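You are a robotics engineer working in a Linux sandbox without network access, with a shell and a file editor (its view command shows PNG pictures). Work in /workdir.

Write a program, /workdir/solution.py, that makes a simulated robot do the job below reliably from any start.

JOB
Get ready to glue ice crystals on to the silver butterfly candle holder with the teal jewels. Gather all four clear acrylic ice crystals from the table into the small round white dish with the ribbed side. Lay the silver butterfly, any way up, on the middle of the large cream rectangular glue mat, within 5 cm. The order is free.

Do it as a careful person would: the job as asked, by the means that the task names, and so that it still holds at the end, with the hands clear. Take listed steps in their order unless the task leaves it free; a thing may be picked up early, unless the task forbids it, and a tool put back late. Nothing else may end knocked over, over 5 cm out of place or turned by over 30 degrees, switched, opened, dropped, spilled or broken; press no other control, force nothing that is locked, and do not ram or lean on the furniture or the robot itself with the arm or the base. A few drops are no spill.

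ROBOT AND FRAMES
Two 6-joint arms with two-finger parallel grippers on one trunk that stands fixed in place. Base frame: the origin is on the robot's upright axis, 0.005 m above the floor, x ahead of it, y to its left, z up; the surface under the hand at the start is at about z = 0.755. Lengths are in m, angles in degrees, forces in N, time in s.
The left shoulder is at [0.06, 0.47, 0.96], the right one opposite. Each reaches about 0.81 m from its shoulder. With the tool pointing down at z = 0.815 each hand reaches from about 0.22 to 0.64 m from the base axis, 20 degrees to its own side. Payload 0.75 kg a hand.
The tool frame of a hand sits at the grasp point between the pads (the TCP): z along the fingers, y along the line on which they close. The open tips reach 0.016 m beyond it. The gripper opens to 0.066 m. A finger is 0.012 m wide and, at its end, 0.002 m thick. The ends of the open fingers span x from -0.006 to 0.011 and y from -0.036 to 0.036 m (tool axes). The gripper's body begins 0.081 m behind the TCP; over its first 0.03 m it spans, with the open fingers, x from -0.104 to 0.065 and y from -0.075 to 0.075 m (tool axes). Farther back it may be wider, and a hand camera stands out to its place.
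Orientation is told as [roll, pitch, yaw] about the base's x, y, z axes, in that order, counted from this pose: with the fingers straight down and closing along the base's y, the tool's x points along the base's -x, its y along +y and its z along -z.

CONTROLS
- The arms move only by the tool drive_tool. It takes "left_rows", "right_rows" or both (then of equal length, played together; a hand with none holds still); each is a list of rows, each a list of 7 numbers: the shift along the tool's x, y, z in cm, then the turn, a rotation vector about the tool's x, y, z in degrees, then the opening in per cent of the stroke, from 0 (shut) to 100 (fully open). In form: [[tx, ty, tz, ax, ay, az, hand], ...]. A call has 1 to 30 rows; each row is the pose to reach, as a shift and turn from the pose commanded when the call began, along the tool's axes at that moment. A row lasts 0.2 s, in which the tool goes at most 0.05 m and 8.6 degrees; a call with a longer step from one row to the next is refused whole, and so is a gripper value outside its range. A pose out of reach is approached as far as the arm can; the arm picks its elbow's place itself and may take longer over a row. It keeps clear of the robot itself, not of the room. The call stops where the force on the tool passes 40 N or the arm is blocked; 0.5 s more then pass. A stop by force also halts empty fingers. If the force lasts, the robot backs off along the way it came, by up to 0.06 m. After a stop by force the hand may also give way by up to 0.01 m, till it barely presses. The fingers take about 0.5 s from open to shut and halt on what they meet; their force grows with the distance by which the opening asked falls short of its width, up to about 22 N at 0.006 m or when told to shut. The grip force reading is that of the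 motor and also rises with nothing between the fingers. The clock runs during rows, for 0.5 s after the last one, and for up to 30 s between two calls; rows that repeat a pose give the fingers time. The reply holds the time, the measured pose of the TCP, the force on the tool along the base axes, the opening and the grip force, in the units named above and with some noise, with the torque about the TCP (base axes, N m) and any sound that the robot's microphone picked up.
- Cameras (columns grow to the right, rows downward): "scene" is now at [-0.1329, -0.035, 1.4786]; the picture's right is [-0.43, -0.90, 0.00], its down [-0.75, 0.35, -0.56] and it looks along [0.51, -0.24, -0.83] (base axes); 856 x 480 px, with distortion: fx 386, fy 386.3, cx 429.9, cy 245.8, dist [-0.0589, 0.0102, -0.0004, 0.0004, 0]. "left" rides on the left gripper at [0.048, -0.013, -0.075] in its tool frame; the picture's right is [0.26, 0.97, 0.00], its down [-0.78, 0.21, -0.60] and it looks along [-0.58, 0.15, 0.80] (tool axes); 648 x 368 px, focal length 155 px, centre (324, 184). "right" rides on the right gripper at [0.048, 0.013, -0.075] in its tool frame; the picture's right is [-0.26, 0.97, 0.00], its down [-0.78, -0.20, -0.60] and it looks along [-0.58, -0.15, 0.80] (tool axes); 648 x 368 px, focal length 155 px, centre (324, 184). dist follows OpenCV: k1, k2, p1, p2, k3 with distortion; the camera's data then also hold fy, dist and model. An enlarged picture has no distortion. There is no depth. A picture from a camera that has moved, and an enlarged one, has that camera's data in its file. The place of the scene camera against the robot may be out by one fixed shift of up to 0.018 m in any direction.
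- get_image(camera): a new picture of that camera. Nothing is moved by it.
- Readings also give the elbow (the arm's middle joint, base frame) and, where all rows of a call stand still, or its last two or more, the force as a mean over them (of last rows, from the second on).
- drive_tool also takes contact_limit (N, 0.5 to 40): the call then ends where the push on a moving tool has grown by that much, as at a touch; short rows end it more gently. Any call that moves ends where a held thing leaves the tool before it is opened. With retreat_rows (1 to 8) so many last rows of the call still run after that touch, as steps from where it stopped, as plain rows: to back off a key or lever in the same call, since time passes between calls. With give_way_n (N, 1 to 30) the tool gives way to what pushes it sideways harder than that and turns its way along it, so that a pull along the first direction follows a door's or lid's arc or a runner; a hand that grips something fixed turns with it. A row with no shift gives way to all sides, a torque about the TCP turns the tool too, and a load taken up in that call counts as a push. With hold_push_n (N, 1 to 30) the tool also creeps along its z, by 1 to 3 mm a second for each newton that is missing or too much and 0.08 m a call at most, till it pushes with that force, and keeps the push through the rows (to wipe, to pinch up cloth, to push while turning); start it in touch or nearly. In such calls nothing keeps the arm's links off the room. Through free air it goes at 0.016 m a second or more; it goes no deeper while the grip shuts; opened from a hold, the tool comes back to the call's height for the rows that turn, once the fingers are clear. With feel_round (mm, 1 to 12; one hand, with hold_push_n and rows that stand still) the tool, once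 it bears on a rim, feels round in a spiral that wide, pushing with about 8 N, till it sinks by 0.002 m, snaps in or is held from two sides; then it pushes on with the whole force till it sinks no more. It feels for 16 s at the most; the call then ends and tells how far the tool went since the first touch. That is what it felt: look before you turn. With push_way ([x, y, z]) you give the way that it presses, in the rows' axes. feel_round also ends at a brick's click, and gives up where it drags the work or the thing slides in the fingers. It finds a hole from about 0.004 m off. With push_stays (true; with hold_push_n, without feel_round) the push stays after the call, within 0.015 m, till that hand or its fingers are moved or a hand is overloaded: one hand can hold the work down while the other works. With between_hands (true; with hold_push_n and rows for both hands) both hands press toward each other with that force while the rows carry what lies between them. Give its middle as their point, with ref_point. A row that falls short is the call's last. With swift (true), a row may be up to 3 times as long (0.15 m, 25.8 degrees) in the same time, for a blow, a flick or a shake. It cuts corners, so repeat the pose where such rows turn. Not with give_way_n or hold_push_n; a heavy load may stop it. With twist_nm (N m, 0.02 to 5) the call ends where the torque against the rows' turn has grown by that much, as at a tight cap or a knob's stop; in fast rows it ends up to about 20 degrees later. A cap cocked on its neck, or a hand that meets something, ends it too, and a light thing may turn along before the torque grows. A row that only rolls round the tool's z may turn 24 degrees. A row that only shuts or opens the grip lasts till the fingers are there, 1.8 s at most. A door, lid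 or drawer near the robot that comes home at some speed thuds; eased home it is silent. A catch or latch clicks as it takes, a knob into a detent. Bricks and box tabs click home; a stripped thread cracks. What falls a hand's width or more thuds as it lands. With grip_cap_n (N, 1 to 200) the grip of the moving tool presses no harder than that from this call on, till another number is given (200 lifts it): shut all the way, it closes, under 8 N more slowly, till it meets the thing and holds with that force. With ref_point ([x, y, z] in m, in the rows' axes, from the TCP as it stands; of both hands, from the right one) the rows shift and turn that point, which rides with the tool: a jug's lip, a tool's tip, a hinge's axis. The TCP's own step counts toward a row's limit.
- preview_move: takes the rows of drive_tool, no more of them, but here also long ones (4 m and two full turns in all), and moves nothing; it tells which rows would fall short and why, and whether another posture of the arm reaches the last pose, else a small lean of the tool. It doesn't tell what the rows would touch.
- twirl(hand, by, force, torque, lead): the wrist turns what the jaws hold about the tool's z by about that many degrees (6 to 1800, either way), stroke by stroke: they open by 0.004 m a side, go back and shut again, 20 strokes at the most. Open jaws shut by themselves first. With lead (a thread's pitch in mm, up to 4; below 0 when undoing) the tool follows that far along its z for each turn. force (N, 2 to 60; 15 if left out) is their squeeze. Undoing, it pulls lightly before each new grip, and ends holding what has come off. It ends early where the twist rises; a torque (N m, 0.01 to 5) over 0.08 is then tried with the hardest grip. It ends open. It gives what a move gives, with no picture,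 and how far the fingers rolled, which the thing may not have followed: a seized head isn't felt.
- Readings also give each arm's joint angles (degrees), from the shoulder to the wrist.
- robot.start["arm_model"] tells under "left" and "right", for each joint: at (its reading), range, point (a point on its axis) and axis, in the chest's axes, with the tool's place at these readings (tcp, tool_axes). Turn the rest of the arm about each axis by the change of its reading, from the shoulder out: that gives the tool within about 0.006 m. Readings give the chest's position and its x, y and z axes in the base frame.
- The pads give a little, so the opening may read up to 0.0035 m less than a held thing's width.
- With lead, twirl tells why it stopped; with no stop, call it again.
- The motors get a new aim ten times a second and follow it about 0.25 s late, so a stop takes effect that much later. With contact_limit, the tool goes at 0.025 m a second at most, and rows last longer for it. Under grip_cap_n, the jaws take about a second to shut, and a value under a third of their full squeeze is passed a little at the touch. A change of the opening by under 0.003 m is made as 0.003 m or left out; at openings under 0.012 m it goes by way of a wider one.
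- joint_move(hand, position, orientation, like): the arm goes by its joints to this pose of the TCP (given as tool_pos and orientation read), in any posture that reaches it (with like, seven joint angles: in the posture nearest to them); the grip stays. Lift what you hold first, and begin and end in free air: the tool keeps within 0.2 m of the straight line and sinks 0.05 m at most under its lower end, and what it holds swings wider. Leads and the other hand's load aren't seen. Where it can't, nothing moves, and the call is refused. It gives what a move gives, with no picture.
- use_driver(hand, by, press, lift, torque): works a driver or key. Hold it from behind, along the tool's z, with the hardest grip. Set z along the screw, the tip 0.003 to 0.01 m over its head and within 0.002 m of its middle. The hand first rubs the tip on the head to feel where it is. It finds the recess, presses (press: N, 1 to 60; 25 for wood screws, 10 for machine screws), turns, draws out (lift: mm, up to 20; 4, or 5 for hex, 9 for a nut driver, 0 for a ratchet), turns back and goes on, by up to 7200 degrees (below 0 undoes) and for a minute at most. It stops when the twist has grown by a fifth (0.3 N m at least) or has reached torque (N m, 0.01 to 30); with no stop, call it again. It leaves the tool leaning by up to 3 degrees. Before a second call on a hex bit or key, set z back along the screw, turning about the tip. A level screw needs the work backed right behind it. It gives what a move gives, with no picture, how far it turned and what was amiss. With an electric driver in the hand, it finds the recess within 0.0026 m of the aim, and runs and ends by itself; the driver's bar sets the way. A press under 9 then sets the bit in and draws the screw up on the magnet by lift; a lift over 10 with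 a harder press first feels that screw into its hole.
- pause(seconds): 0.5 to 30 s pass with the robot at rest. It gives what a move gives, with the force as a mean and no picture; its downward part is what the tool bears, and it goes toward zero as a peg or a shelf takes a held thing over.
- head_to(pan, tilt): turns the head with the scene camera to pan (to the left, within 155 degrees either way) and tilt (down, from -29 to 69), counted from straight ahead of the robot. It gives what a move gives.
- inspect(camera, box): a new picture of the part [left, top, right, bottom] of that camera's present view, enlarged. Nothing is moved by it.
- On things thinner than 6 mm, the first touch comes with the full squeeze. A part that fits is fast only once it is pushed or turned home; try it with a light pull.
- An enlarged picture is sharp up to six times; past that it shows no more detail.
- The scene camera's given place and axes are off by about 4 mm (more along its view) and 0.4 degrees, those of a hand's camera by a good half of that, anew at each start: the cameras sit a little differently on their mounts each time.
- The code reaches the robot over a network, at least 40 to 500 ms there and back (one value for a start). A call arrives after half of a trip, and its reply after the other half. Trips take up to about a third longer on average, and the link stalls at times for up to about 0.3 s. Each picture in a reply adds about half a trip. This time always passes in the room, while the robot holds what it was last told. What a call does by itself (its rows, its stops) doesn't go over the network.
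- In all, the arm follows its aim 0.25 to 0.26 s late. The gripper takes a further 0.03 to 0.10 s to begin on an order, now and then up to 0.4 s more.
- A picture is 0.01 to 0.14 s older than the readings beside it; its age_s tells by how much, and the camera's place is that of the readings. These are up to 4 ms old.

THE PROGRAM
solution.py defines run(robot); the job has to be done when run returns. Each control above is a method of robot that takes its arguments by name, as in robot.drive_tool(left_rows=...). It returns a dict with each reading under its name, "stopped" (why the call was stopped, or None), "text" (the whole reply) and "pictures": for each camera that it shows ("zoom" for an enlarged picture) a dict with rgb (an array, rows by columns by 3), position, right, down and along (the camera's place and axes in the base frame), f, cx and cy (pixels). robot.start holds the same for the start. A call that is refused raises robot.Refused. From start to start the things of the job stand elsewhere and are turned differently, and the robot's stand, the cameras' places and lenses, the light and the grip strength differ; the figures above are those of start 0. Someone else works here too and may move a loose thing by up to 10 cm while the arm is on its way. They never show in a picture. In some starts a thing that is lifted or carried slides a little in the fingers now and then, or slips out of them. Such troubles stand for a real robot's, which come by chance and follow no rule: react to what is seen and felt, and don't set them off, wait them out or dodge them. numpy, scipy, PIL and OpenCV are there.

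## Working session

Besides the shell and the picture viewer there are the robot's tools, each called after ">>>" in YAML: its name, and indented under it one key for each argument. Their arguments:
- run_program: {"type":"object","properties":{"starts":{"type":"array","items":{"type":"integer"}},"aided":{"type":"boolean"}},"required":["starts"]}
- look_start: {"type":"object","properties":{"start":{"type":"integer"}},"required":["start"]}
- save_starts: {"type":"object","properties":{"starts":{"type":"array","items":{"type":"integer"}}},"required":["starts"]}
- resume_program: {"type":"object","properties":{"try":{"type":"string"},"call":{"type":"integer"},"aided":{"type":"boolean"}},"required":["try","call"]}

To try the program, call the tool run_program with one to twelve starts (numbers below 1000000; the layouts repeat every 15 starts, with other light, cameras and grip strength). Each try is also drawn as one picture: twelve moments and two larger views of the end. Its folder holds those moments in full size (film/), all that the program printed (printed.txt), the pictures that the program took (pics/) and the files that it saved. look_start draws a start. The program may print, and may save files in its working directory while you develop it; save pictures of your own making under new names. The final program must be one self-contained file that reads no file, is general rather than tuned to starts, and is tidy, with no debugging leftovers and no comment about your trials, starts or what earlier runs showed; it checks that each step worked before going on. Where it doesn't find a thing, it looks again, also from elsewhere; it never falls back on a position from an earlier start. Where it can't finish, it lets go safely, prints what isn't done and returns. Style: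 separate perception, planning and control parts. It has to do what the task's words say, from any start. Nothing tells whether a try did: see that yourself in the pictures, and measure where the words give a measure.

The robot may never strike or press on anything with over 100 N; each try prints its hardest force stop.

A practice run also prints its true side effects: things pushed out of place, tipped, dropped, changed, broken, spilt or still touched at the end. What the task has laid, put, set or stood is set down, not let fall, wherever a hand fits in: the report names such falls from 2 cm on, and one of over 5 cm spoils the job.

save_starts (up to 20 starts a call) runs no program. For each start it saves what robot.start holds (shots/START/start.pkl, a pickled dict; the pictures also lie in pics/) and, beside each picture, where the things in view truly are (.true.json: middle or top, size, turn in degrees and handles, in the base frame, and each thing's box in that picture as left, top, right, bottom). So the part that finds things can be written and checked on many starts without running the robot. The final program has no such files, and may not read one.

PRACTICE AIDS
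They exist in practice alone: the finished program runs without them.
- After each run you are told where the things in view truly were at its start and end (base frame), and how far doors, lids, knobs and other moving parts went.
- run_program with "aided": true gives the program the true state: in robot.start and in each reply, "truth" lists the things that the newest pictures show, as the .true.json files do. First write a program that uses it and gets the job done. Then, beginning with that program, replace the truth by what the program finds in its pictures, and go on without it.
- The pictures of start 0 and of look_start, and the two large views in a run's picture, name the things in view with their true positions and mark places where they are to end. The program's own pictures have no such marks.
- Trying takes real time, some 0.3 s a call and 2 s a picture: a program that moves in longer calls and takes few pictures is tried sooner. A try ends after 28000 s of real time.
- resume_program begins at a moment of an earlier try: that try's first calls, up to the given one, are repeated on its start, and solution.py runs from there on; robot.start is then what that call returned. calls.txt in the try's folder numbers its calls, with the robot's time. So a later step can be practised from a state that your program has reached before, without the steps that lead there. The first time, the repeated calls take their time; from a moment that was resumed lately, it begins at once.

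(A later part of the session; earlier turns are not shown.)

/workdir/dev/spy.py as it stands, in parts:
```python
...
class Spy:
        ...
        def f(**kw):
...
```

>>> run_program:
  starts: [0,1,3,4,5,6]
  aided: true

```text
start 0: the program ran to its end; ended at 1161 s after 756 calls; force stops 0; side effects: none; picture: runs/011_start0/film.png
truly, at the start (base frame, m): acrylic ice crystal middle [0.442, 0.069, 0.763], turned 81.0 degrees; bead dish top [0.443, -0.153, 0.763], turned -157.0 degrees; acrylic ice crystal middle [0.5, 0.061, 0.763], turned -176.0 degrees; acrylic ice crystal middle [0.337, -0.121, 0.763], turned 134.0 degrees; acrylic ice crystal middle [0.258, -0.129, 0.763], turned -57.0 degrees; jewelled butterfly candle holder middle [0.618, -0.186, 0.774], turned 147.0 degrees; silicone glue mat middle [0.33, -0.382, 0.756], turned -83.0 degrees; bead dish middle [0.443, -0.153, 0.778], turned -157.0 degrees; hot glue stick middle [0.575, -0.56, 0.867], turned -97.0 degrees; tweezers leg middle [0.581, 0.0, 0.76], turned to -0.0 degrees (shut 0.0, open 4.0); tweezers middle [0.587, -0.005, 0.76], turned 0.0 degrees; seven-stone rhinestone strip middle [0.564, 0.111, 0.757], turned -93.0 degrees; wax gem picker middle [0.604, 0.029, 0.759], turned -11.0 degrees; seven-stone rhinestone strip middle [0.584, 0.11, 0.757], turned -93.0 degrees; glue gun trigger middle [0.57, -0.6, 0.832], slid to -0.0 (shut 0.0, open 0.008); cordless glue gun middle [0.568, -0.618, 0.819], turned -97.0 degrees
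truly, at the end (base frame, m): acrylic ice crystal middle [0.464, -0.132, 0.771], turned 8.0 degrees; bead dish top [0.445, -0.142, 0.763], turned -161.0 degrees; acrylic ice crystal middle [0.449, -0.119, 0.773], turned 54.0 degrees; acrylic ice crystal middle [0.438, -0.142, 0.771], turned 42.0 degrees; acrylic ice crystal middle [0.258, -0.129, 0.763], turned -57.0 degrees; jewelled butterfly candle holder middle [0.342, -0.388, 0.775], turned 110.0 degrees; silicone glue mat middle [0.33, -0.381, 0.756], turned -82.0 degrees
truly, parts that move: tweezers leg turns from 0 (shut) to 4 (open) degrees: -0 at the start, -0 to -0 on the way, -0 at the end; glue gun trigger slides from 0 (shut) to 8 (open) mm: -0 at the start, -0 to -0 on the way, -0 at the end
Trying again: the fingers missed a crystal
Trying again: no crystal where one was mapped
Trying again: no crystal where one was mapped
Trying again: no crystal where one was mapped
Trying again: no crystal where one was mapped
Trying again: no crystal where one was mapped
Trying again: no crystal where one was mapped
Trying again: no crystal where one was mapped
Trying again: the hand's camera does not find the butterfly
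Trying again: the hand's camera does not find the butterfly
Trying again: the hand's camera does not find the butterfly
Not done: only 3 of 4 crystals were put in the dish.

start 1: the program ran to its end; ended at 416 s after 254 calls; force stops 0; side effects: none; picture: runs/011_start1/film.png
truly, at the start (base frame, m): acrylic ice crystal middle [0.421, 0.298, 0.761], turned 3.0 degrees; bead dish top [0.417, 0.167, 0.762], turned -88.0 degrees; acrylic ice crystal middle [0.331, 0.376, 0.761], turned -34.0 degrees; acrylic ice crystal middle [0.276, 0.225, 0.761], turned -35.0 degrees; acrylic ice crystal middle [0.279, 0.138, 0.761], turned -152.0 degrees; jewelled butterfly candle holder middle [0.612, 0.132, 0.772], turned 152.0 degrees; silicone glue mat middle [0.341, -0.084, 0.754], turned 109.0 degrees; bead dish middle [0.417, 0.167, 0.777], turned -88.0 degrees; hot glue stick middle [0.602, -0.245, 0.865], turned -92.0 degrees; seven-stone rhinestone strip middle [0.531, 0.423, 0.755], turned -88.0 degrees; hot glue stick middle [0.645, -0.122, 0.757], turned -92.0 degrees; seven-stone rhinestone strip middle [0.551, 0.423, 0.755], turned -88.0 degrees; cordless glue gun middle [0.6, -0.303, 0.818], turned -92.0 degrees; tweezers leg middle [0.558, 0.314, 0.758], turned to -0.0 degrees (shut 0.0, open 4.0); spare rhinestone sheet middle [0.581, 0.425, 0.754], turned -88.0 degrees; wax gem picker middle [0.579, 0.345, 0.757], turned -6.0 degrees
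truly, at the end (base frame, m): acrylic ice crystal middle [0.434, 0.157, 0.769], turned -84.0 degrees; bead dish top [0.423, 0.165, 0.762], turned -87.0 degrees; acrylic ice crystal middle [0.435, 0.19, 0.769], turned -21.0 degrees; acrylic ice crystal middle [0.414, 0.177, 0.769], turned -34.0 degrees; acrylic ice crystal middle [0.41, 0.148, 0.769], turned 100.0 degrees; jewelled butterfly candle holder middle [0.351, -0.087, 0.774], turned 124.0 degrees; silicone glue mat middle [0.341, -0.084, 0.754], turned 109.0 degrees
truly, parts that move: tweezers leg turns from 0 (shut) to 4 (open) degrees: -0 at the start, -0 to -0 on the way, -0 at the end; glue gun trigger slides from 0 (shut) to 8 (open) mm: -0 at the start, -0 to -0 on the way, -0 at the end
Done: the crystals are in the dish and the butterfly lies on the mat.

start 3: the program ran to its end; ended at 639 s after 413 calls; force stops 0; side effects: none; picture: runs/011_start3/film.png
truly, at the start (base frame, m): acrylic ice crystal middle [0.317, -0.052, 0.758], turned -38.0 degrees; bead dish top [0.425, -0.136, 0.759], turned 171.0 degrees; acrylic ice crystal middle [0.435, 0.08, 0.758], turned 20.0 degrees; acrylic ice crystal middle [0.227, -0.052, 0.758], turned 99.0 degrees; acrylic ice crystal middle [0.327, -0.15, 0.758], turned 63.0 degrees; jewelled butterfly candle holder middle [0.599, -0.205, 0.77], turned 157.0 degrees; silicone glue mat middle [0.427, -0.5, 0.752], turned 77.0 degrees; bead dish middle [0.425, -0.136, 0.774], turned 171.0 degrees; seven-stone rhinestone strip middle [0.494, 0.079, 0.752], turned -83.0 degrees; tweezers leg middle [0.53, -0.028, 0.756], turned to -0.0 degrees (shut 0.0, open 4.0); seven-stone rhinestone strip middle [0.514, 0.081,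 0.752], turned -83.0 degrees; tweezers middle [0.537, -0.031, 0.756], turned 10.0 degrees; wax gem picker middle [0.548, 0.005, 0.755], turned -1.0 degrees; seven-stone rhinestone strip middle [0.534, 0.084, 0.752], turned -83.0 degrees; spare rhinestone sheet middle [0.544, 0.085, 0.751], turned -83.0 degrees; seven-stone rhinestone strip middle [0.553, 0.086, 0.752], turned -83.0 degrees
truly, at the end (base frame, m): acrylic ice crystal middle [0.408, -0.146, 0.766], turned 43.0 degrees; bead dish top [0.429, -0.136, 0.759], turned 174.0 degrees; acrylic ice crystal middle [0.455, -0.145, 0.769], turned -151.0 degrees; acrylic ice crystal middle [0.427, -0.143, 0.77], turned 107.0 degrees; acrylic ice crystal middle [0.445, -0.128, 0.766], turned 32.0 degrees; jewelled butterfly candle holder middle [0.428, -0.496, 0.771], turned 168.0 degrees; silicone glue mat middle [0.427, -0.5, 0.752], turned 77.0 degrees
truly, parts that move: tweezers leg turns from 0 (shut) to 4 (open) degrees: -0 at the start, -0 to -0 on the way, -0 at the end
Trying again: the fingers missed a crystal
Trying again: the fingers missed a crystal
Trying again: the fingers missed a crystal
Done: the crystals are in the dish and the butterfly lies on the mat.

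start 4: the program ran to its end; ended at 1321 s after 892 calls; force stops 0; side effects: none; picture: runs/011_start4/film.png
truly, at the start (base frame, m): acrylic ice crystal middle [0.383, 0.202, 0.772], turned -16.0 degrees; bead dish top [0.478, 0.151, 0.773], turned 100.0 degrees; acrylic ice crystal middle [0.48, 0.416, 0.772], turned 173.0 degrees; acrylic ice crystal middle [0.42, 0.353, 0.772], turned 23.0 degrees; acrylic ice crystal middle [0.317, 0.257, 0.772], turned 124.0 degrees; jewelled butterfly candle holder middle [0.642, 0.154, 0.783], turned 159.0 degrees; silicone glue mat middle [0.44, -0.108, 0.765], turned -164.0 degrees; bead dish middle [0.478, 0.151, 0.788], turned 100.0 degrees; tweezers middle [0.575, 0.325, 0.769], turned 12.0 degrees; tweezers leg middle [0.567, 0.329, 0.769], turned to -0.0 degrees (shut 0.0, open 4.0); large rhinestone sheet middle [0.619, 0.249, 0.765], turned -68.0 degrees; wax gem picker middle [0.584, 0.362, 0.768], turned 1.0 degrees; seven-stone rhinestone strip middle [0.528, 0.434, 0.766], turned -81.0 degrees; seven-stone rhinestone strip middle [0.548, 0.437, 0.766], turned -81.0 degrees; hot glue stick middle [0.675, -0.222, 0.876], turned -85.0 degrees; spare rhinestone sheet middle [0.577, 0.442, 0.765], turned -81.0 degrees
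truly, at the end (base frame, m): acrylic ice crystal middle [0.488, 0.139, 0.78], turned -64.0 degrees; bead dish top [0.475, 0.149, 0.773], turned 99.0 degrees; acrylic ice crystal middle [0.48, 0.416, 0.772], turned 173.0 degrees; acrylic ice crystal middle [0.471, 0.154, 0.785], turned -23.0 degrees; acrylic ice crystal middle [0.317, 0.257, 0.772], turned 124.0 degrees; jewelled butterfly candle holder middle [0.437, -0.126, 0.785], turned 120.0 degrees; silicone glue mat middle [0.44, -0.108, 0.765], turned -164.0 degrees
truly, parts that move: tweezers leg turns from 0 (shut) to 4 (open) degrees: -0 at the start, -0 to -0 on the way, -0 at the end; glue gun trigger slides from 0 (shut) to 8 (open) mm: -0 at the start, -0 to -0 on the way, -0 at the end
Trying again: no crystal where one was mapped
Trying again: no crystal where one was mapped
Trying again: no crystal where one was mapped
Trying again: no crystal where one was mapped
Trying again: no crystal where one was mapped
Trying again: no crystal where one was mapped
Trying again: no crystal where one was mapped
Trying again: no crystal where one was mapped
Trying again: no crystal where one was mapped
Trying again: no crystal where one was mapped
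Not done: only 2 of 4 crystals were put in the dish.

start 5: the program ran to its end; ended at 338 s after 259 calls; force stops 0; side effects: none; picture: runs/011_start5/film.png
truly, at the start (base frame, m): acrylic ice crystal middle [0.432, 0.295, 0.762], turned 84.0 degrees; bead dish top [0.476, 0.17, 0.763], turned 0.0 degrees; acrylic ice crystal middle [0.317, 0.435, 0.762], turned 120.0 degrees; acrylic ice crystal middle [0.31, 0.301, 0.762], turned 57.0 degrees; acrylic ice crystal middle [0.293, 0.173, 0.762], turned -165.0 degrees; jewelled butterfly candle holder middle [0.632, 0.217, 0.773], turned 161.0 degrees; silicone glue mat middle [0.412, -0.103, 0.755], turned -20.0 degrees; bead dish middle [0.476, 0.17, 0.778], turned 0.0 degrees; tweezers leg middle [0.552, 0.389, 0.759], turned to -0.0 degrees (shut 0.0, open 4.0); tweezers middle [0.56, 0.386, 0.759], turned 14.0 degrees; wax gem picker middle [0.568, 0.423, 0.758], turned 3.0 degrees; spare rhinestone sheet middle [0.559, 0.502, 0.755], turned -79.0 degrees; large rhinestone sheet middle [0.607, 0.312, 0.755], turned -66.0 degrees; teaspoon middle [0.558, 0.588, 0.762], turned 5.0 degrees; hot glue stick middle [0.678, -0.157, 0.866], turned -83.0 degrees
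truly, at the end (base frame, m): acrylic ice crystal middle [0.464, 0.164, 0.775], turned 97.0 degrees; bead dish top [0.471, 0.175, 0.763], turned 0.0 degrees; acrylic ice crystal middle [0.462, 0.183, 0.77], turned 157.0 degrees; acrylic ice crystal middle [0.483, 0.151, 0.774], turned 133.0 degrees; acrylic ice crystal middle [0.49, 0.167, 0.77], turned 157.0 degrees; jewelled butterfly candle holder middle [0.404, -0.115, 0.775], turned 111.0 degrees; silicone glue mat middle [0.412, -0.103, 0.755], turned -20.0 degrees
truly, parts that move: tweezers leg turns from 0 (shut) to 4 (open) degrees: -0 at the start, -0 to -0 on the way, -0 at the end; glue gun switch slides from 0 (shut) to 7 (open) mm: 0 at the start, 0 to 0 on the way, 0 at the end; glue gun trigger slides from 0 (shut) to 8 (open) mm: -0 at the start, -0 to -0 on the way, -0 at the end
Done: the crystals are in the dish and the butterfly lies on the mat.

start 6: the program ran to its end; ended at 321 s after 196 calls; force stops 0; side effects: none; picture: runs/011_start6/film.png
truly, at the start (base frame, m): acrylic ice crystal middle [0.421, 0.252, 0.772], turned 50.0 degrees; bead dish top [0.457, 0.094, 0.772], turned -75.0 degrees; acrylic ice crystal middle [0.376, 0.384, 0.772], turned -20.0 degrees; acrylic ice crystal middle [0.471, 0.277, 0.772], turned 76.0 degrees; acrylic ice crystal middle [0.335, 0.073, 0.772], turned 138.0 degrees; jewelled butterfly candle holder middle [0.66, 0.108, 0.783], turned 159.0 degrees; silicone glue mat middle [0.495, -0.199, 0.765], turned 109.0 degrees; bead dish middle [0.457, 0.094, 0.787], turned -75.0 degrees; hot glue stick middle [0.693, -0.268, 0.876], turned -85.0 degrees; tweezers middle [0.593, 0.279, 0.769], turned 12.0 degrees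; tweezers leg middle [0.586, 0.282, 0.769], turned to -0.0 degrees (shut 0.0, open 4.0); large rhinestone sheet middle [0.637, 0.203, 0.765], turned -68.0 degrees; glue gun trigger middle [0.696, -0.307, 0.841], slid to -0.0 (shut 0.0, open 0.008); wax gem picker middle [0.602, 0.315, 0.768], turned 1.0 degrees; cordless glue gun middle [0.698, -0.326, 0.828], turned -85.0 degrees; seven-stone rhinestone strip middle [0.546, 0.387, 0.766], turned -81.0 degrees
truly, at the end (base frame, m): acrylic ice crystal middle [0.449, 0.081, 0.783], turned 101.0 degrees; bead dish top [0.454, 0.094, 0.772], turned -74.0 degrees; acrylic ice crystal middle [0.436, 0.101, 0.785], turned -27.0 degrees; acrylic ice crystal middle [0.452, 0.113, 0.78], turned -28.0 degrees; acrylic ice crystal middle [0.471, 0.078, 0.78], turned 146.0 degrees; jewelled butterfly candle holder middle [0.66, 0.108, 0.783], turned 159.0 degrees; silicone glue mat middle [0.495, -0.199, 0.765], turned 109.0 degrees
truly, parts that move: tweezers leg turns from 0 (shut) to 4 (open) degrees: -0 at the start, -0 to -0 on the way, -0 at the end; glue gun trigger slides from 0 (shut) to 8 (open) mm: -0 at the start, -0 to -0 on the way, -0 at the end
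Not done: the butterfly was not seen on the middle of the mat.
```

```bash
cd /workdir && grep -v "move\|mount" runs/011_start0/log.txt | cut -c1-230 | head -150
```

```text
[24 19] SCENE [1280 2121] dish (array([ 0.4509, -0.1525,  0.8014]), 1.14, array([ 8.,  0., 38.])) mat (array([ 0.3372, -0.3822,  0.755 ]), 0.95, array([ 7., -0., -1.])) bf (array([ 0.6292, -0.1856,  0.7743]), 0.99, array([11.,  0.
[24 19]   c [0.4504 0.0722 0.762 ] 1.00 [ 8.  3. -1.] tint 0.0206 eu 3.81 ug 1.68 area 588 nar 24.3 shade -0.0268 foreign 0 grain 0.00127 spread 0.0025 inn 2.47
[24 19]   c [ 0.3422 -0.1186  0.762 ] 1.00 [ 5.  2. -1.] tint 0.0202 eu 4.56 ug 1.41 area 524 nar 22 shade -0.0434 foreign 0 grain 0.00127 spread 0.00212 inn 2.61
[24 19]   c [0.5098 0.0654 0.762 ] 1.00 [10.  4. -1.] tint 0.0199 eu 2.23 ug 1.79 area 556 nar 22 shade -0.0285 foreign 0 grain 0.00127 spread 0.00266 inn 1.62
[24 19]   c [ 0.7238 -0.9475  0.762 ] 0.26 [ 387. -827.   -1.] tint 0.018 eu 1.48 ug 4.54 area 425 nar 18.5 shade 0.12 foreign 0.0431 grain 0.00127 spread 0.012 inn 3.12
[24 19]   c [ 0.8512 -0.3745  0.762 ] 0.24 [ 351. -436.   -1.] tint 0.0247 eu 1.23 ug 4.61 area 395 nar 19.4 shade -0.0234 foreign 0.0958 grain 0.00127 spread 0.0045 inn 9.9
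[24 19]   c [ 0.7113 -0.6075  0.762 ] 0.16 [ 374. -487.   -1.] tint 0.0179 eu 1.74 ug 4.34 area 367 nar 15.3 shade -0.00494 foreign 0 grain 0.00127 spread 0.00277 inn 6.49
[45 50] SCENE [1280 2099] dish (array([ 0.4509, -0.1526,  0.8014]), 1.14, array([ 8.,  0., 38.])) mat (array([ 0.3372, -0.3832,  0.755 ]), 0.97, array([ 7., -1., -1.])) bf (array([ 0.6292, -0.1856,  0.7743]), 0.99, array([11.,  0.
[45 50]   c [0.4504 0.0722 0.762 ] 1.00 [ 8.  3. -1.] tint 0.0206 eu 3.81 ug 1.68 area 588 nar 24.3 shade -0.0268 foreign 0 grain 0.00127 spread 0.0025 inn 2.47
[45 50]   c [ 0.3422 -0.1186  0.762 ] 1.00 [ 5.  2. -1.] tint 0.0202 eu 4.56 ug 1.41 area 524 nar 22 shade -0.0434 foreign 0 grain 0.00127 spread 0.00212 inn 2.61
[45 50]   c [0.5098 0.0654 0.762 ] 1.00 [10.  4. -1.] tint 0.0199 eu 2.23 ug 1.79 area 556 nar 22 shade -0.0285 foreign 0 grain 0.00127 spread 0.00266 inn 1.62
[45 50]   c [ 0.2357 -1.1334  0.762 ] 0.74 [  -22. -1004.    -1.] tint 0.00945 eu 3.29 ug 3.11 area 374 nar 20.4 shade -0.0614 foreign 0.135 grain 0.00124 spread 0.00222 inn 20.7
[45 50]   c [ 0.8502 -0.3739  0.762 ] 0.33 [ 350. -435.   -1.] tint 0.0247 eu 1.35 ug 4.47 area 345 nar 19.3 shade -0.0228 foreign 0.0944 grain 0.00124 spread 0.00487 inn 12.7
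[45 50]   c [ 0.3517 -1.057   0.762 ] 0.31 [  94. -928.   -1.] tint 0.0124 eu 2.57 ug 3.73 area 703 nar 27.5 shade -0.149 foreign 0.21 grain 0.00124 spread 0.00501 inn 26.8
[45 50]   c [ 0.7238 -0.9475  0.762 ] 0.26 [ 387. -827.   -1.] tint 0.018 eu 1.48 ug 4.54 area 425 nar 18.5 shade 0.12 foreign 0.0431 grain 0.00127 spread 0.012 inn 3.12
[45 50]   c [0.89   0.2439 0.762 ] 0.20 [390. 183.  -1.] tint 0.0145 eu 1.71 ug 5.58 area 468 nar 20.1 shade 0.15 foreign 0.0167 grain 0.00124 spread 0.0124 inn 2.26
[47 80] CRYSTAL right [0.4504 0.0722 0.762 ] 1.0 2.6147
[52 92]   crystal [0.4504 0.0722 0.762 ] [-3.2  7.5  0. ] 1.00 [ 5. 11. -1.] tint 0.0202 eu 2.79 ug 1.64 area 468 nar 20.2 shade -0.0176 foreign 0 grain 0.00416 spread 0.00341 inn 2.11
[54 94]   crystal [0.4472 0.0797 0.762 ] [-0.6 -1.5  0. ] 1.00 [ 5.  9. -1.] tint 0.0175 eu 3.33 ug 1.85 area 499 nar 21.7 shade -0.0142 foreign 0 grain 0.00285 spread 0.00307 inn 2.07
[62 104]    touch 0.004 [4.6 3.7 4.5 3.6 2.8 0.1 0.3] [0.4477 0.0751 0.7805]
[63 104]   crystal [0.4488 0.0791 0.7714] [ -9.7 -16.6   0. ] 1.00 [-3. -7.  8.] tint 0.0262 eu 2.88 ug 2.85 area 555 nar 25.9 shade 0.0643 foreign 0.0139 grain 0.00361 spread 0.00355 inn 2.08
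[69 114]    grip 0 0.016
[70 114]  align [-0.0113 -0.0097  0.0094] 0.7644 [-0.0113 -0.0097  0.0094]
[73 121]   dish [ 0.4396 -0.1622  0.8108] [ 1.7 16.5 -8.2] 1.24 [-2.  7. 25.]
[79 129]    touch 0.0031 [1.8 3.  1.  0.5] [ 0.4557 -0.1365  0.7873]
[80 129]   dish [ 0.4412 -0.1457  0.8108] [ 2.2  3.1 -8.5] 1.02 [-2.  6. 24.]
[81 132]    grip 0.0237 0.0237
[83 134]    grip 0.0357 0.0358
[83 134] CRYSTAL right [ 0.3309 -0.1283  0.7714] 1.0 0.1151
[87 140]   crystal [ 0.3309 -0.1283  0.7714] [ 1.3 17.7  0. ] 1.00 [-5. 10.  8.] tint 0.0201 eu 1.95 ug 1.7 area 368 nar 19.6 shade -0.0264 foreign 0 grain 0.00401 spread 0.00219 inn 1.47
[89 147]   crystal [ 0.3321 -0.1106  0.7714] [ 1.4 -2.9  0. ] 1.00 [-3.  8.  8.] tint 0.0164 eu 4.28 ug 1.59 area 364 nar 20.4 shade -0.0101 foreign 0 grain 0.00312 spread 0.00435 inn 1.97
[102 162]    touch 0.0027 [1.5 4.2 2.  3.1 2.5 2.5 2.7 2.7 2.5 2.3 0.4 0.1] [ 0.3331 -0.1104  0.773 ]
[103 162]   crystal [ 0.3343 -0.1131  0.7635] [ 2.2 -0.6  0. ] 0.71 [-1.  7.  0.] tint 0.0365 eu 1.86 ug 2.56 area 615 nar 27 shade 0.0966 foreign 0.0208 grain 0.00424 spread 0.0116 inn 2.49
[105 166]    grip 0 0.0195
[106 166]  align [-0.0057  0.0049  0.0015] 0.7565 [-0.0085 -0.0024  0.0054]
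[109 174]   dish [ 0.444  -0.1384  0.8069] [-0.6 -1.6 -3.4] 1.22 [-3.  6. 25.]
[119 187]    no touch 0.003 [1.9 3.9 2.9 2.5 4.  2.3 3.8 0.8] [ 0.438  -0.1385  0.785 ]
[120 187]   dish [ 0.4435 -0.1401  0.8069] [-2.3 -1.8 -9.3] 0.77 [-5.  4. 20.]
[121 189]    grip 0.0275 0.0275
[123 192]    grip 0.0395 0.0394
[123 192] CRYSTAL right [0.5012 0.063  0.7674] 1.0 3.682
[127 198]   crystal [0.5012 0.063  0.7674] [-7.   3.4  0. ] 1.00 [-6.  5.  4.] tint 0.0206 eu 3.25 ug 1.58 area 408 nar 20.4 shade 0.0171 foreign 0 grain 0.00384 spread 0.00312 inn 1.36
[129 199]   crystal [0.4942 0.0664 0.7674] [-1.6 -2.4  0. ] 0.77 [-7.  3.  4.] tint 0.024 eu 2.99 ug 1.72 area 378 nar 17.9 shade 0.0211 foreign 0 grain 0.00296 spread 0.00258 inn 1.51
[135 207]    touch 0.0041 [ 4.2  4.7  4.5  1.8 -0.1] [0.4884 0.0639 0.778 ]
[136 207]   crystal [0.4928 0.0666 0.7694] [-7.9 -7.2  0. ] 0.42 [-15.  -2.   6.] tint 0.0253 eu 1.22 ug 2.95 area 383 nar 20 shade 0.0943 foreign 0.0167 grain 0.00491 spread 0.00396 inn 1.4
[140 214]    grip 0 0.0
[142 216]    grip 0.046 0.0461
[142 216] SETBACK the fingers missed a crystal
[163 228] SCENE [1288 2114] dish (array([ 0.4418, -0.1431,  0.8071]), 1.14, array([-0., -1., 44.])) mat (array([ 0.3281, -0.3852,  0.7604]), 0.95, array([-2., -3.,  4.])) bf (array([ 0.6206, -0.1883,  0.7795]), 1.0, array([ 3., -2
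[163 228]   c [0.5151 0.0677 0.7674] 1.00 [1. 2. 4.] tint 0.0191 eu 2.98 ug 1.65 area 533 nar 21.1 shade -0.0225 foreign 0 grain 0.00127 spread 0.00267 inn 2.02
[163 228]   c [ 0.8426 -0.3766  0.7674] 0.27 [ 381. -246.   -4.] tint 0.0232 eu 1.27 ug 4.54 area 375 nar 19.6 shade -0.00705 foreign 0.0986 grain 0.00127 spread 0.00492 inn 9.19
[163 228]   c [ 0.7028 -0.6099  0.7674] 0.20 [ 241. -479.   -4.] tint 0.0189 eu 1.84 ug 4 area 365 nar 15.3 shade -0.00774 foreign 0 grain 0.00127 spread 0.00336 inn 6.57
[163 228]   c [ 0.7146 -0.9484  0.7674] 0.15 [ 278. -807.   -4.] tint 0.02 eu 1.26 ug 4.58 area 413 nar 18.8 shade 0.118 foreign 0.0569 grain 0.00127 spread 0.013 inn 4.2
[163 228]   c [ 0.5952 -0.6313  0.7674] 0.10 [ 158. -490.   -4.] tint 0.0404 eu 1.13 ug 2.98 area 577 nar 25 shade 0.208 foreign 0.0583 grain 0.00127 spread 0.0153 inn 1.02
[163 228]   c [-0.2857 -0.4347  0.7674] 0.08 [-544. -306.    4.] tint 0.00737 eu 1.05 ug 5.01 area 334 nar 18.6 shade 0.0813 foreign 0.104 grain 0.00127 spread 0.00879 inn 4.1
[184 258] SCENE [1288 2106] dish (array([ 0.4418, -0.1431,  0.8071]), 1.14, array([-0., -1., 44.])) mat (array([ 0.3281, -0.3876,  0.7604]), 0.96, array([-2., -6.,  4.])) bf (array([ 0.6206, -0.1883,  0.7795]), 1.0, array([ 3., -2
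[184 258]   c [0.5151 0.0677 0.7674] 1.00 [1. 2. 4.] tint 0.0191 eu 2.98 ug 1.65 area 533 nar 21.1 shade -0.0225 foreign 0 grain 0.00127 spread 0.00267 inn 2.02
[184 258]   c [ 0.227  -1.1352  0.7674] 0.65 [  -31. -1006.     4.] tint 0.00876 eu 4.59 ug 2.37 area 401 nar 22 shade -0.091 foreign 0.156 grain 0.00125 spread 0.00224 inn 21.8
[184 258]   c [ 0.3435 -1.0593  0.7674] 0.37 [ -93. -918.   -4.] tint 0.0136 eu 2.89 ug 3.54 area 706 nar 26.8 shade -0.155 foreign 0.19 grain 0.00125 spread 0.0052 inn 26.2
[184 258]   c [0.882  0.2412 0.7674] 0.27 [368. 175.   4.] tint 0.0161 eu 1.9 ug 4.93 area 496 nar 20.3 shade 0.0912 foreign 0.0153 grain 0.00125 spread 0.0133 inn 2.13
[184 258]   c [ 0.8426 -0.3766  0.7674] 0.27 [ 381. -246.   -4.] tint 0.0232 eu 1.27 ug 4.54 area 375 nar 19.6 shade -0.00705 foreign 0.0986 grain 0.00127 spread 0.00492 inn 9.19
[184 258]   c [ 0.7028 -0.6099  0.7674] 0.20 [ 241. -479.   -4.] tint 0.0189 eu 1.84 ug 4 area 365 nar 15.3 shade -0.00774 foreign 0 grain 0.00127 spread 0.00336 inn 6.57
[184 258]   c [ 0.6313 -0.4065  0.7674] 0.16 [ 169. -275.   -4.] tint 0.0159 eu 3.26 ug 3.02 area 323 nar 14.8 shade -0.0652 foreign 0 grain 0.00125 spread 0.00379 inn 2.92
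[184 258]   c [ 0.7146 -0.9484  0.7674] 0.15 [ 278. -807.   -4.] tint 0.02 eu 1.26 ug 4.58 area 413 nar 18.8 shade 0.118 foreign 0.0569 grain 0.00127 spread 0.013 inn 4.2
[186 288] CRYSTAL left [0.5151 0.0677 0.7674] 1.0 4.2253
[190 299]   crystal [0.5151 0.0677 0.7674] [-8.   0.3  0. ] 1.00 [-7.  2.  4.] tint 0.0215 eu 4.07 ug 1.64 area 407 nar 20.3 shade -0.00727 foreign 0 grain 0.00184 spread 0.00317 inn 2.04
[192 301]   crystal [0.5071 0.068  0.7674] [ 0.2 -0.1  0. ] 1.00 [-7.  2.  4.] tint 0.0234 eu 2.73 ug 2.17 area 409 nar 20.4 shade 0.00185 foreign 0 grain 0.0016 spread 0.00379 inn 1.77
[200 311]    touch 0.0036 [4.2 3.3 2.9 3.3 3.9 2.3 0.1] [0.5065 0.0671 0.7746]
[201 311]   crystal [0.507  0.067  0.7647] [4.1 0.9 0. ] 1.00 [-3.  2.  2.] tint 0.0271 eu 3.52 ug 2.85 area 446 nar 22 shade 0.126 foreign 0.0153 grain 0.00339 spread 0.00617 inn 2.22
[203 315]    grip 0 0.0182
[204 315]  align [-0.0124 -0.0023  0.0027] 0.7577 [-0.0113 -0.0023  0.0027]
[212 329]    touch 0.0032 [3.5 2.9 2.4 1.  0.7] [ 0.3089 -0.0125  0.7797]
[213 331]    grip 0.046 0.0461
[213 331] CRYSTAL right [ 0.3068 -0.0091  0.7647] 1.0 0.0766
[222 356]   crystal [ 0.3068 -0.0091  0.7647] [-2.8  4.7  0. ] 1.00 [-5. 12.  2.] tint 0.0172 eu 3.44 ug 1.63 area 428 nar 20.1 shade -0.0228 foreign 0 grain 0.00409 spread 0.0025 inn 1.29
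[224 360]   crystal [ 0.304  -0.0044  0.7647] [ 0.5 -1.7  0. ] 1.00 [-4. 10.  2.] tint 0.0158 eu 4.07 ug 1.82 area 446 nar 20.1 shade -0.00931 foreign 0 grain 0.00313 spread 0.00349 inn 1.56
[233 370]    touch 0.0032 [2.7 2.8 2.9 3.7 2.6 3.3 0.3 0.1] [ 0.305  -0.0034  0.7745]
[234 370]   crystal [ 0.3061 -0.0049  0.7647] [ 0.2 -5.4  0. ] 0.85 [-3.  6.  2.] tint 0.0305 eu 2.19 ug 2.74 area 458 nar 20.8 shade 0.101 foreign 0.0139 grain 0.00407 spread 0.0104 inn 1.81
[236 375]    grip 0 0.0186
[237 375]  align [-0.0119 -0.0034  0.0027] 0.7577 [-0.0116 -0.0028  0.0027]
[240 381]   dish [ 0.4387 -0.1436  0.8044] [ 1.8  9.5 -1.6] 1.27 [-2.  8. 25.]
[248 392]    touch 0.0031 [1.8 3.9 2.7 2.2 0.1 0.5] [ 0.4519 -0.1214  0.7945]
[249 392]   dish [ 0.4405 -0.1341  0.8044] [ 0.8 -2.2 -2.2] 1.06 [-1.  6. 24.]
[250 394]    grip 0.0262 0.0266
[252 397]    grip 0.0382 0.0384
[252 397] CRYSTAL right [ 0.2239 -1.1357  0.7647] 0.6457 5.0455
[257 411]   crystal [ 0.2239 -1.1357  0.7647] None None None None
[257 411] SETBACK no crystal where one was mapped
[278 418] SCENE [1291 2114] dish (array([ 0.4414, -0.1442,  0.8044]), 1.14, array([-4., -2., 41.])) mat (array([ 0.3252, -0.3857,  0.7577]), 0.95, array([-5., -4.,  2.])) bf (array([ 0.6175, -0.1887,  0.7768]), 1.0, array([-1., -3
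[278 418]   c [ 0.7117 -0.9495  0.7647] 0.33 [ 274. -808.   -6.] tint 0.0198 eu 1.63 ug 4.14 area 404 nar 19.2 shade 0.122 foreign 0.0431 grain 0.00128 spread 0.0129 inn 3.73
[278 418]   c [ 0.6998 -0.6104  0.7647] 0.18 [ 236. -478.   -6.] tint 0.0189 eu 1.79 ug 4.25 area 374 nar 15.3 shade -0.0062 foreign 0 grain 0.00128 spread 0.00323 inn 6.61
[278 418]   c [ 0.8396 -0.377   0.7647] 0.17 [ 376. -245.   -6.] tint 0.0251 eu 1.13 ug 4.81 area 374 nar 19.6 shade -0.0142 foreign 0.1 grain 0.00128 spread 0.00497 inn 9.6
[278 418]   c [ 0.5923 -0.6317  0.7647] 0.10 [ 154. -490.   -6.] tint 0.0394 eu 1.12 ug 2.98 area 589 nar 25.3 shade 0.194 foreign 0.0583 grain 0.00128 spread 0.0153 inn 0.985
[278 418]   c [ 0.6667 -1.0092  0.7647] 0.09 [ 229. -867.   -6.] tint 0.0057 eu 1.42 ug 5.79 area 584 nar 24.6 shade -0.071 foreign 0.151 grain 0.00128 spread 0.00906 inn 10.3
[278 418]   c [0.8776 0.2403 0.7647] 0.08 [414. 372.  -6.] tint 0.0159 eu 1.39 ug 5.95 area 484 nar 21.3 shade 0.155 foreign 0.0139 grain 0.00128 spread 0.0131 inn 2.81
[278 418] CRYSTAL right [ 0.6998 -0.6104  0.7647] 0.1771 5.8214
[282 449]   crystal [ 0.6998 -0.6104  0.7647] None None None None
[282 449] SETBACK no crystal where one was mapped
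[303 458] SCENE [1291 2114] dish (array([ 0.4413, -0.1442,  0.8044]), 1.14, array([-4., -2., 41.])) mat (array([ 0.3252, -0.3857,  0.7577]), 0.95, array([-5., -4.,  2.])) bf (array([ 0.6175, -0.1888,  0.7768]), 1.0, array([-0., -3
[303 458]   c [ 0.6996 -0.611   0.7647] 0.18 [ 236. -479.   -6.] tint 0.0184 eu 2.34 ug 4.24 area 359 nar 15.3 shade -0.00619 foreign 0 grain 0.00127 spread 0.00298 inn 6.35
[303 458]   c [ 0.91   -0.9737  0.7647] 0.18 [ 446. -842.   -6.] tint 0.00795 eu 1.35 ug 4.01 area 295 nar 16.6 shade 0.0836 foreign 0.0681 grain 0.00127 spread 0.00654 inn 5.37
[303 458]   c [ 0.7114 -0.9488  0.7647] 0.17 [ 273. -807.   -6.] tint 0.0204 eu 1.45 ug 4.31 area 414 nar 19 shade 0.12 foreign 0.0583 grain 0.00127 spread 0.0146 inn 4.25
[303 458]   c [ 0.8396 -0.377   0.7647] 0.12 [ 376. -245.   -6.] tint 0.0243 eu 1.06 ug 5.11 area 379 nar 19.6 shade -0.0138 foreign 0.0972 grain 0.00127 spread 0.00471 inn 9.21
[324 487] SCENE [1291 2106] dish (array([ 0.4413, -0.1442,  0.8044]), 1.14, array([-4., -2., 41.])) mat (array([ 0.3252, -0.388 ,  0.7577]), 0.96, array([-5., -6.,  2.])) bf (array([ 0.6175, -0.1888,  0.7768]), 1.0, array([-0., -3
[324 487]   c [ 0.2239 -1.1366  0.7647] 0.67 [  -34. -1008.     2.] tint 0.00828 eu 4.42 ug 2.2 area 387 nar 21.7 shade -0.0492 foreign 0.14 grain 0.00124 spread 0.00213 inn 21
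[324 487]   c [ 0.3408 -1.0602  0.7647] 0.39 [ -97. -918.   -6.] tint 0.0122 eu 3.19 ug 3.21 area 706 nar 27.5 shade -0.157 foreign 0.196 grain 0.00124 spread 0.00529 inn 25.7
[324 487]   c [ 0.6996 -0.611   0.7647] 0.18 [ 236. -479.   -6.] tint 0.0184 eu 2.34 ug 4.24 area 359 nar 15.3 shade -0.00619 foreign 0 grain 0.00127 spread 0.00298 inn 6.35
[324 487]   c [ 0.91   -0.9737  0.7647] 0.18 [ 446. -842.   -6.] tint 0.00795 eu 1.35 ug 4.01 area 295 nar 16.6 shade 0.0836 foreign 0.0681 grain 0.00127 spread 0.00654 inn 5.37
[324 487]   c [ 0.5921 -0.632   0.7647] 0.17 [ 154. -490.   -6.] tint 0.0405 eu 1.41 ug 2.96 area 607 nar 25.9 shade 0.155 foreign 0.0569 grain 0.00124 spread 0.0154 inn 1.01
[324 487]   c [ 0.7114 -0.9488  0.7647] 0.17 [ 273. -807.   -6.] tint 0.0204 eu 1.45 ug 4.31 area 414 nar 19 shade 0.12 foreign 0.0583 grain 0.00127 spread 0.0146 inn 4.25
[324 487]   c [ 0.8396 -0.377   0.7647] 0.12 [ 376. -245.   -6.] tint 0.0243 eu 1.06 ug 5.11 area 379 nar 19.6 shade -0.0138 foreign 0.0972 grain 0.00127 spread 0.00471 inn 9.21
[324 487]   c [ 0.6183 -0.4837  0.7647] 0.11 [ 154. -352.   -6.] tint 0.0146 eu 2.59 ug 4.48 area 326 nar 14.9 shade -0.0605 foreign 0 grain 0.00124 spread 0.00319 inn 9.92
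[326 516] CRYSTAL right [ 0.2239 -1.1366  0.7647] 0.6652 5.8234
[330 523]   crystal [ 0.2239 -1.1366  0.7647] None None None None
[330 523] SETBACK no crystal where one was mapped
[351 530] SCENE [1291 2114] dish (array([ 0.4413, -0.1442,  0.8044]), 1.14, array([-4., -2., 41.])) mat (array([ 0.3252, -0.3857,  0.7577]), 0.95, array([-5., -4.,  2.])) bf (array([ 0.6175, -0.1888,  0.7768]), 1.0, array([-1., -3
[351 530]   c [0.8774 0.2407 0.7647] 0.21 [413. 373.  -6.] tint 0.0162 eu 1.77 ug 5.55 area 451 nar 20.3 shade 0.164 foreign 0.0181 grain 0.00127 spread 0.0125 inn 3.43
[351 530]   c [ 0.8388 -0.3765  0.7647] 0.21 [ 375. -244.   -6.] tint 0.0243 eu 1.32 ug 4.92 area 342 nar 18.3 shade -0.0159 foreign 0.101 grain 0.00127 spread 0.00541 inn 9.68
[351 530]   c [ 0.6995 -0.6115  0.7647] 0.15 [ 236. -479.   -6.] tint 0.0178 eu 1.96 ug 4.68 area 364 nar 15.3 shade -0.00592 foreign 0 grain 0.00127 spread 0.00344 inn 6.36
[351 530]   c [ 0.712  -0.9496  0.7647] 0.14 [ 274. -808.   -6.] tint 0.0192 eu 1.28 ug 5.2 area 395 nar 18.8 shade 0.121 foreign 0.0472 grain 0.00127 spread 0.0121 inn 3.58
[351 530]   c [ 0.5921 -0.6318  0.7647] 0.13 [ 154. -490.   -6.] tint 0.0396 eu 1.21 ug 2.62 area 582 nar 25.3 shade 0.197 foreign 0.0569 grain 0.00127 spread 0.0153 inn 0.946
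[351 530]   c [ 0.6185 -0.4838  0.7647] 0.12 [ 155. -352.   -6.] tint 0.0151 eu 2.65 ug 4.35 area 330 nar 14.9 shade -0.0548 foreign 0 grain 0.00127 spread 0.00323 inn 9.81
[372 559] SCENE [1291 2106] dish (array([ 0.4413, -0.1442,  0.8044]), 1.14, array([-4., -2., 41.])) mat (array([ 0.3252, -0.385 ,  0.7577]), 0.96, array([-5., -3.,  2.])) bf (array([ 0.6175, -0.1888,  0.7768]), 1.0, array([-1., -3
[372 559]   c [ 0.3408 -1.0598  0.7647] 0.24 [ -97. -918.   -6.] tint 0.0129 eu 4.64 ug 2.03 area 762 nar 29 shade -0.159 foreign 0.204 grain 0.00124 spread 0.00498 inn 25.8
[372 559]   c [0.8774 0.2407 0.7647] 0.21 [413. 373.  -6.] tint 0.0162 eu 1.77 ug 5.55 area 451 nar 20.3 shade 0.164 foreign 0.0181 grain 0.00127 spread 0.0125 inn 3.43
[372 559]   c [ 0.8388 -0.3765  0.7647] 0.21 [ 375. -244.   -6.] tint 0.0243 eu 1.32 ug 4.92 area 342 nar 18.3 shade -0.0159 foreign 0.101 grain 0.00127 spread 0.00541 inn 9.68
[372 559]   c [ 0.7099 -1.0268  0.7647] 0.15 [ 272. -885.   -6.] tint 0.0158 eu 1.1 ug 3.56 area 331 nar 18.5 shade 0.124 foreign 0 grain 0.00124 spread 0.012 inn 1.35
[372 559]   c [ 0.6995 -0.6115  0.7647] 0.15 [ 236. -479.   -6.] tint 0.0178 eu 1.96 ug 4.68 area 364 nar 15.3 shade -0.00592 foreign 0 grain 0.00127 spread 0.00344 inn 6.36
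[372 559]   c [-0.291  -0.4362  0.7647] 0.15 [-549. -307.    2.] tint 0.0062 eu 1.16 ug 4.51 area 407 nar 19.1 shade 0.0823 foreign 0.0792 grain 0.00124 spread 0.00733 inn 4.68
[372 559]   c [ 0.7115 -0.9513  0.7647] 0.14 [ 273. -809.   -6.] tint 0.0192 eu 1.4 ug 4.51 area 488 nar 20.7 shade 0.113 foreign 0.0556 grain 0.00124 spread 0.0146 inn 2.25
[372 559]   c [ 0.908  -0.9751  0.7647] 0.14 [ 444. -843.   -6.] tint 0.00909 eu 1.1 ug 4.96 area 436 nar 21.4 shade 0.083 foreign 0.0861 grain 0.00124 spread 0.00637 inn 2.7
[395 597] SCENE [1288 2115] dish (array([ 0.4413, -0.1442,  0.8044]), 1.14, array([-4., -2., 26.])) mat (array([ 0.3252, -0.385 ,  0.7577]), 0.96, array([-5., -3.,  2.])) bf (array([ 0.6175, -0.1888,  0.7768]), 1.0, array([-1., -3
[395 597]   c [ 0.3398 -1.0594  0.7647] 0.29 [ -98. -917.   -6.] tint 0.0119 eu 3.19 ug 2.75 area 733 nar 28.6 shade -0.152 foreign 0.218 grain 0.00129 spread 0.00517 inn 25.2
[395 597]   c [0.8774 0.2407 0.7647] 0.21 [413. 373.  -6.] tint 0.0162 eu 1.77 ug 5.55 area 451 nar 20.3 shade 0.164 foreign 0.0181 grain 0.00127 spread 0.0125 inn 3.43
[395 597]   c [ 0.8388 -0.3765  0.7647] 0.21 [ 375. -244.   -6.] tint 0.0243 eu 1.32 ug 4.92 area 342 nar 18.3 shade -0.0159 foreign 0.101 grain 0.00127 spread 0.00541 inn 9.68
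[395 597]   c [ 0.7099 -1.0268  0.7647] 0.15 [ 272. -885.   -6.] tint 0.0158 eu 1.1 ug 3.56 area 331 nar 18.5 shade 0.124 foreign 0 grain 0.00124 spread 0.012 inn 1.35
[395 597]   c [ 0.6995 -0.6115  0.7647] 0.15 [ 236. -479.   -6.] tint 0.0178 eu 1.96 ug 4.68 area 364 nar 15.3 shade -0.00592 foreign 0 grain 0.00127 spread 0.00344 inn 6.36
[395 597]   c [-0.291  -0.4362  0.7647] 0.15 [-549. -307.    2.] tint 0.0062 eu 1.16 ug 4.51 area 407 nar 19.1 shade 0.0823 foreign 0.0792 grain 0.00124 spread 0.00733 inn 4.68
[395 597]   c [ 0.7115 -0.9513  0.7647] 0.14 [ 273. -809.   -6.] tint 0.0192 eu 1.4 ug 4.51 area 488 nar 20.7 shade 0.113 foreign 0.0556 grain 0.00124 spread 0.0146 inn 2.25
[395 597]   c [ 0.908  -0.9751  0.7647] 0.14 [ 444. -843.   -6.] tint 0.00909 eu 1.1 ug 4.96 area 436 nar 21.4 shade 0.083 foreign 0.0861 grain 0.00124 spread 0.00637 inn 2.7
[416 632] SCENE [1110 2290] dish (array([ 0.4359, -0.1416,  0.8042]), 1.16, array([-9.,  0., 41.])) mat (array([ 0.3252, -0.385 ,  0.7577]), 0.96, array([-5., -3.,  2.])) bf (array([ 0.6175, -0.1888,  0.7768]), 1.0, array([-1., -3
[416 632]   c [ 0.3398 -1.0594  0.7647] 0.29 [ -98. -917.   -6.] tint 0.0119 eu 3.19 ug 2.75 area 733 nar 28.6 shade -0.152 foreign 0.218 grain 0.00129 spread 0.00517 inn 25.2
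[416 632]   c [ 0.852  -0.3227  0.7647] 0.28 [ 388. -191.   -6.] tint 0.0342 eu 1.31 ug 4.66 area 523 nar 21.8 shade -0.0451 foreign 0.1 grain 0.00129 spread 0.00761 inn 8.24
[416 632]   c [ 0.5865 -0.6294  0.7647] 0.26 [ 148. -487.   -6.] tint 0.0293 eu 1.34 ug 3.48 area 450 nar 21.9 shade 0.289 foreign 0.0542 grain 0.00129 spread 0.0131 inn 2.59
[416 632]   c [0.8774 0.2407 0.7647] 0.21 [413. 373.  -6.] tint 0.0162 eu 1.77 ug 5.55 area 451 nar 20.3 shade 0.164 foreign 0.0181 grain 0.00127 spread 0.0125 inn 3.43
[416 632]   c [ 0.8388 -0.3765  0.7647] 0.21 [ 375. -244.   -6.] tint 0.0243 eu 1.32 ug 4.92 area 342 nar 18.3 shade -0.0159 foreign 0.101 grain 0.00127 spread 0.00541 inn 9.68
[416 632]   c [ 0.7099 -1.0268  0.7647] 0.15 [ 272. -885.   -6.] tint 0.0158 eu 1.1 ug 3.56 area 331 nar 18.5 shade 0.124 foreign 0 grain 0.00124 spread 0.012 inn 1.35
[416 632]   c [ 0.6995 -0.6115  0.7647] 0.15 [ 236. -479.   -6.] tint 0.0178 eu 1.96 ug 4.68 area 364 nar 15.3 shade -0.00592 foreign 0 grain 0.00127 spread 0.00344 inn 6.36
[416 632]   c [-0.291  -0.4362  0.7647] 0.15 [-549. -307.    2.] tint 0.0062 eu 1.16 ug 4.51 area 407 nar 19.1 shade 0.0823 foreign 0.0792 grain 0.00124 spread 0.00733 inn 4.68
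[436 656] SCENE [1762 1680] dish (array([ 0.4359, -0.1416,  0.8042]), 1.16, array([-9.,  0., 41.])) mat (array([ 0.3252, -0.385 ,  0.7577]), 0.96, array([-5., -3.,  2.])) bf (array([ 0.6211, -0.1922,  0.777 ]), 1.0, array([ 3., -6
```

```bash
cd /workdir && python3 -c "
import cv2,glob
a=cv2.imread('runs/011_start0/map024.jpg'); b=cv2.imread(sorted(glob.glob('runs/011_start4/map*.jpg'))[0]); print(a.shape,b.shape)
import numpy as np
h=1100; f=lambda x: cv2.resize(x,(int(x.shape[1]*h/x.shape[0]),h),interpolation=cv2.INTER_AREA)
cv2.imwrite('tmp/a.png',np.hstack([f(a),f(b)]))"; grep -A6 SCENE runs/011_start4/log.txt | head -14 | cut -c1-170; grep "CRYSTAL\|SETBACK" runs/011_start4/log.txt | head -8
```

```text
(2121, 1280, 3) (2438, 1109, 3)
[24 20] SCENE [1109 2438] dish (array([0.5048, 0.1507, 0.8027]), 0.92, array([27., -0., 30.])) mat (array([ 0.4645, -0.1182,  0.755 ]), 0.93, array([ 25., -10., -10.])) b
[24 20]   c [ 0.4735 -0.9223  0.762 ] 0.62 [   90. -1124.   -10.] tint 0.0203 eu 2.08 ug 2.16 area 462 nar 22 shade -0.154 foreign 0.172 grain 0.00256 spread 0.00595 inn 
[24 20]   c [0.4071 0.2035 0.762 ] 0.34 [ 24.   2. -10.] tint 0.0174 eu 1.21 ug 2.09 area 471 nar 20.8 shade 0.00924 foreign 0 grain 0.00256 spread 0.0104 inn 1.75
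[24 20]   c [ 0.8432 -0.2223  0.762 ] 0.15 [ 460. -424.  -10.] tint 0.00841 eu 1.89 ug 1.94 area 249 nar 15.4 shade -0.0054 foreign 0 grain 0.00256 spread 0.0022 inn 2.34
[24 20]   c [0.344  0.2565 0.762 ] 0.09 [ 27.  -0. -10.] tint 0.014 eu 1.11 ug 1.98 area 251 nar 16.1 shade 0.0175 foreign 0 grain 0.00256 spread 0.00287 inn 0.852
[44 48] SCENE [1117 2494] dish (array([0.5046, 0.1506, 0.803 ]), 0.92, array([27., -0., 30.])) mat (array([ 0.4645, -0.1182,  0.755 ]), 0.93, array([ 25., -10., -10.])) b
[44 48]   c [ 0.4754 -0.9219  0.762 ] 0.67 [   92. -1124.   -10.] tint 0.0153 eu 2.12 ug 2.14 area 437 nar 21 shade -0.149 foreign 0.169 grain 0.00257 spread 0.00511 inn 
[44 48]   c [ 0.6054 -1.1287  0.762 ] 0.57 [  222. -1331.   -10.] tint 0.0114 eu 2.04 ug 3.18 area 692 nar 26.8 shade -0.144 foreign 0.147 grain 0.00257 spread 0.00595 in
[44 48]   c [0.4074 0.2034 0.762 ] 0.39 [ 24.   1. -10.] tint 0.0205 eu 1.22 ug 2.26 area 476 nar 21.3 shade 0.0109 foreign 0 grain 0.00257 spread 0.0098 inn 1.51
[44 48]   c [ 0.8432 -0.2223  0.762 ] 0.15 [ 460. -424.  -10.] tint 0.00841 eu 1.89 ug 1.94 area 249 nar 15.4 shade -0.0054 foreign 0 grain 0.00256 spread 0.0022 inn 2.34
[44 48]   c [ 0.3801 -0.7692  0.762 ] 0.10 [  -3. -971.  -10.] tint 0.022 eu 2.31 ug 3.11 area 269 nar 17.8 shade -0.12 foreign 0.254 grain 0.00257 spread 0.0139 inn 9.01
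[44 48]   c [0.3437 0.2564 0.762 ] 0.09 [ 27.  -1. -10.] tint 0.0114 eu 1.1 ug 1.84 area 258 nar 16 shade 0.0145 foreign 0 grain 0.00257 spread 0.00376 inn 0.834
[65 85] SCENE [1119 2494] dish (array([0.5046, 0.1506, 0.803 ]), 0.92, array([27., -0., 15.])) mat (array([ 0.4645, -0.1182,  0.755 ]), 0.93, array([ 25., -10., -10.])) b
[65 85]   c [0.4071 0.2037 0.762 ] 0.75 [ 24.   2. -10.] tint 0.0166 eu 1.62 ug 1.92 area 469 nar 20.9 shade 0.0143 foreign 0 grain 0.00264 spread 0.00976 inn 1.6
[104 140] CRYSTAL left [0.4057 0.204  0.762 ] 1.0 0.2033
[140 211] CRYSTAL left [0.4847 0.4227 0.7727] 1.0 0.1024
[144 217] SETBACK no crystal where one was mapped
[188 284] CRYSTAL right [ 0.4502 -0.9231  0.7727] 0.6739 8.3271
[192 292] SETBACK no crystal where one was mapped
[235 355] CRYSTAL left [0.4831 0.4229 0.7727] 1.0 0.0865
[239 364] SETBACK no crystal where one was mapped
[304 468] CRYSTAL left [0.3169 0.2595 0.7727] 0.7675 0.1389
```

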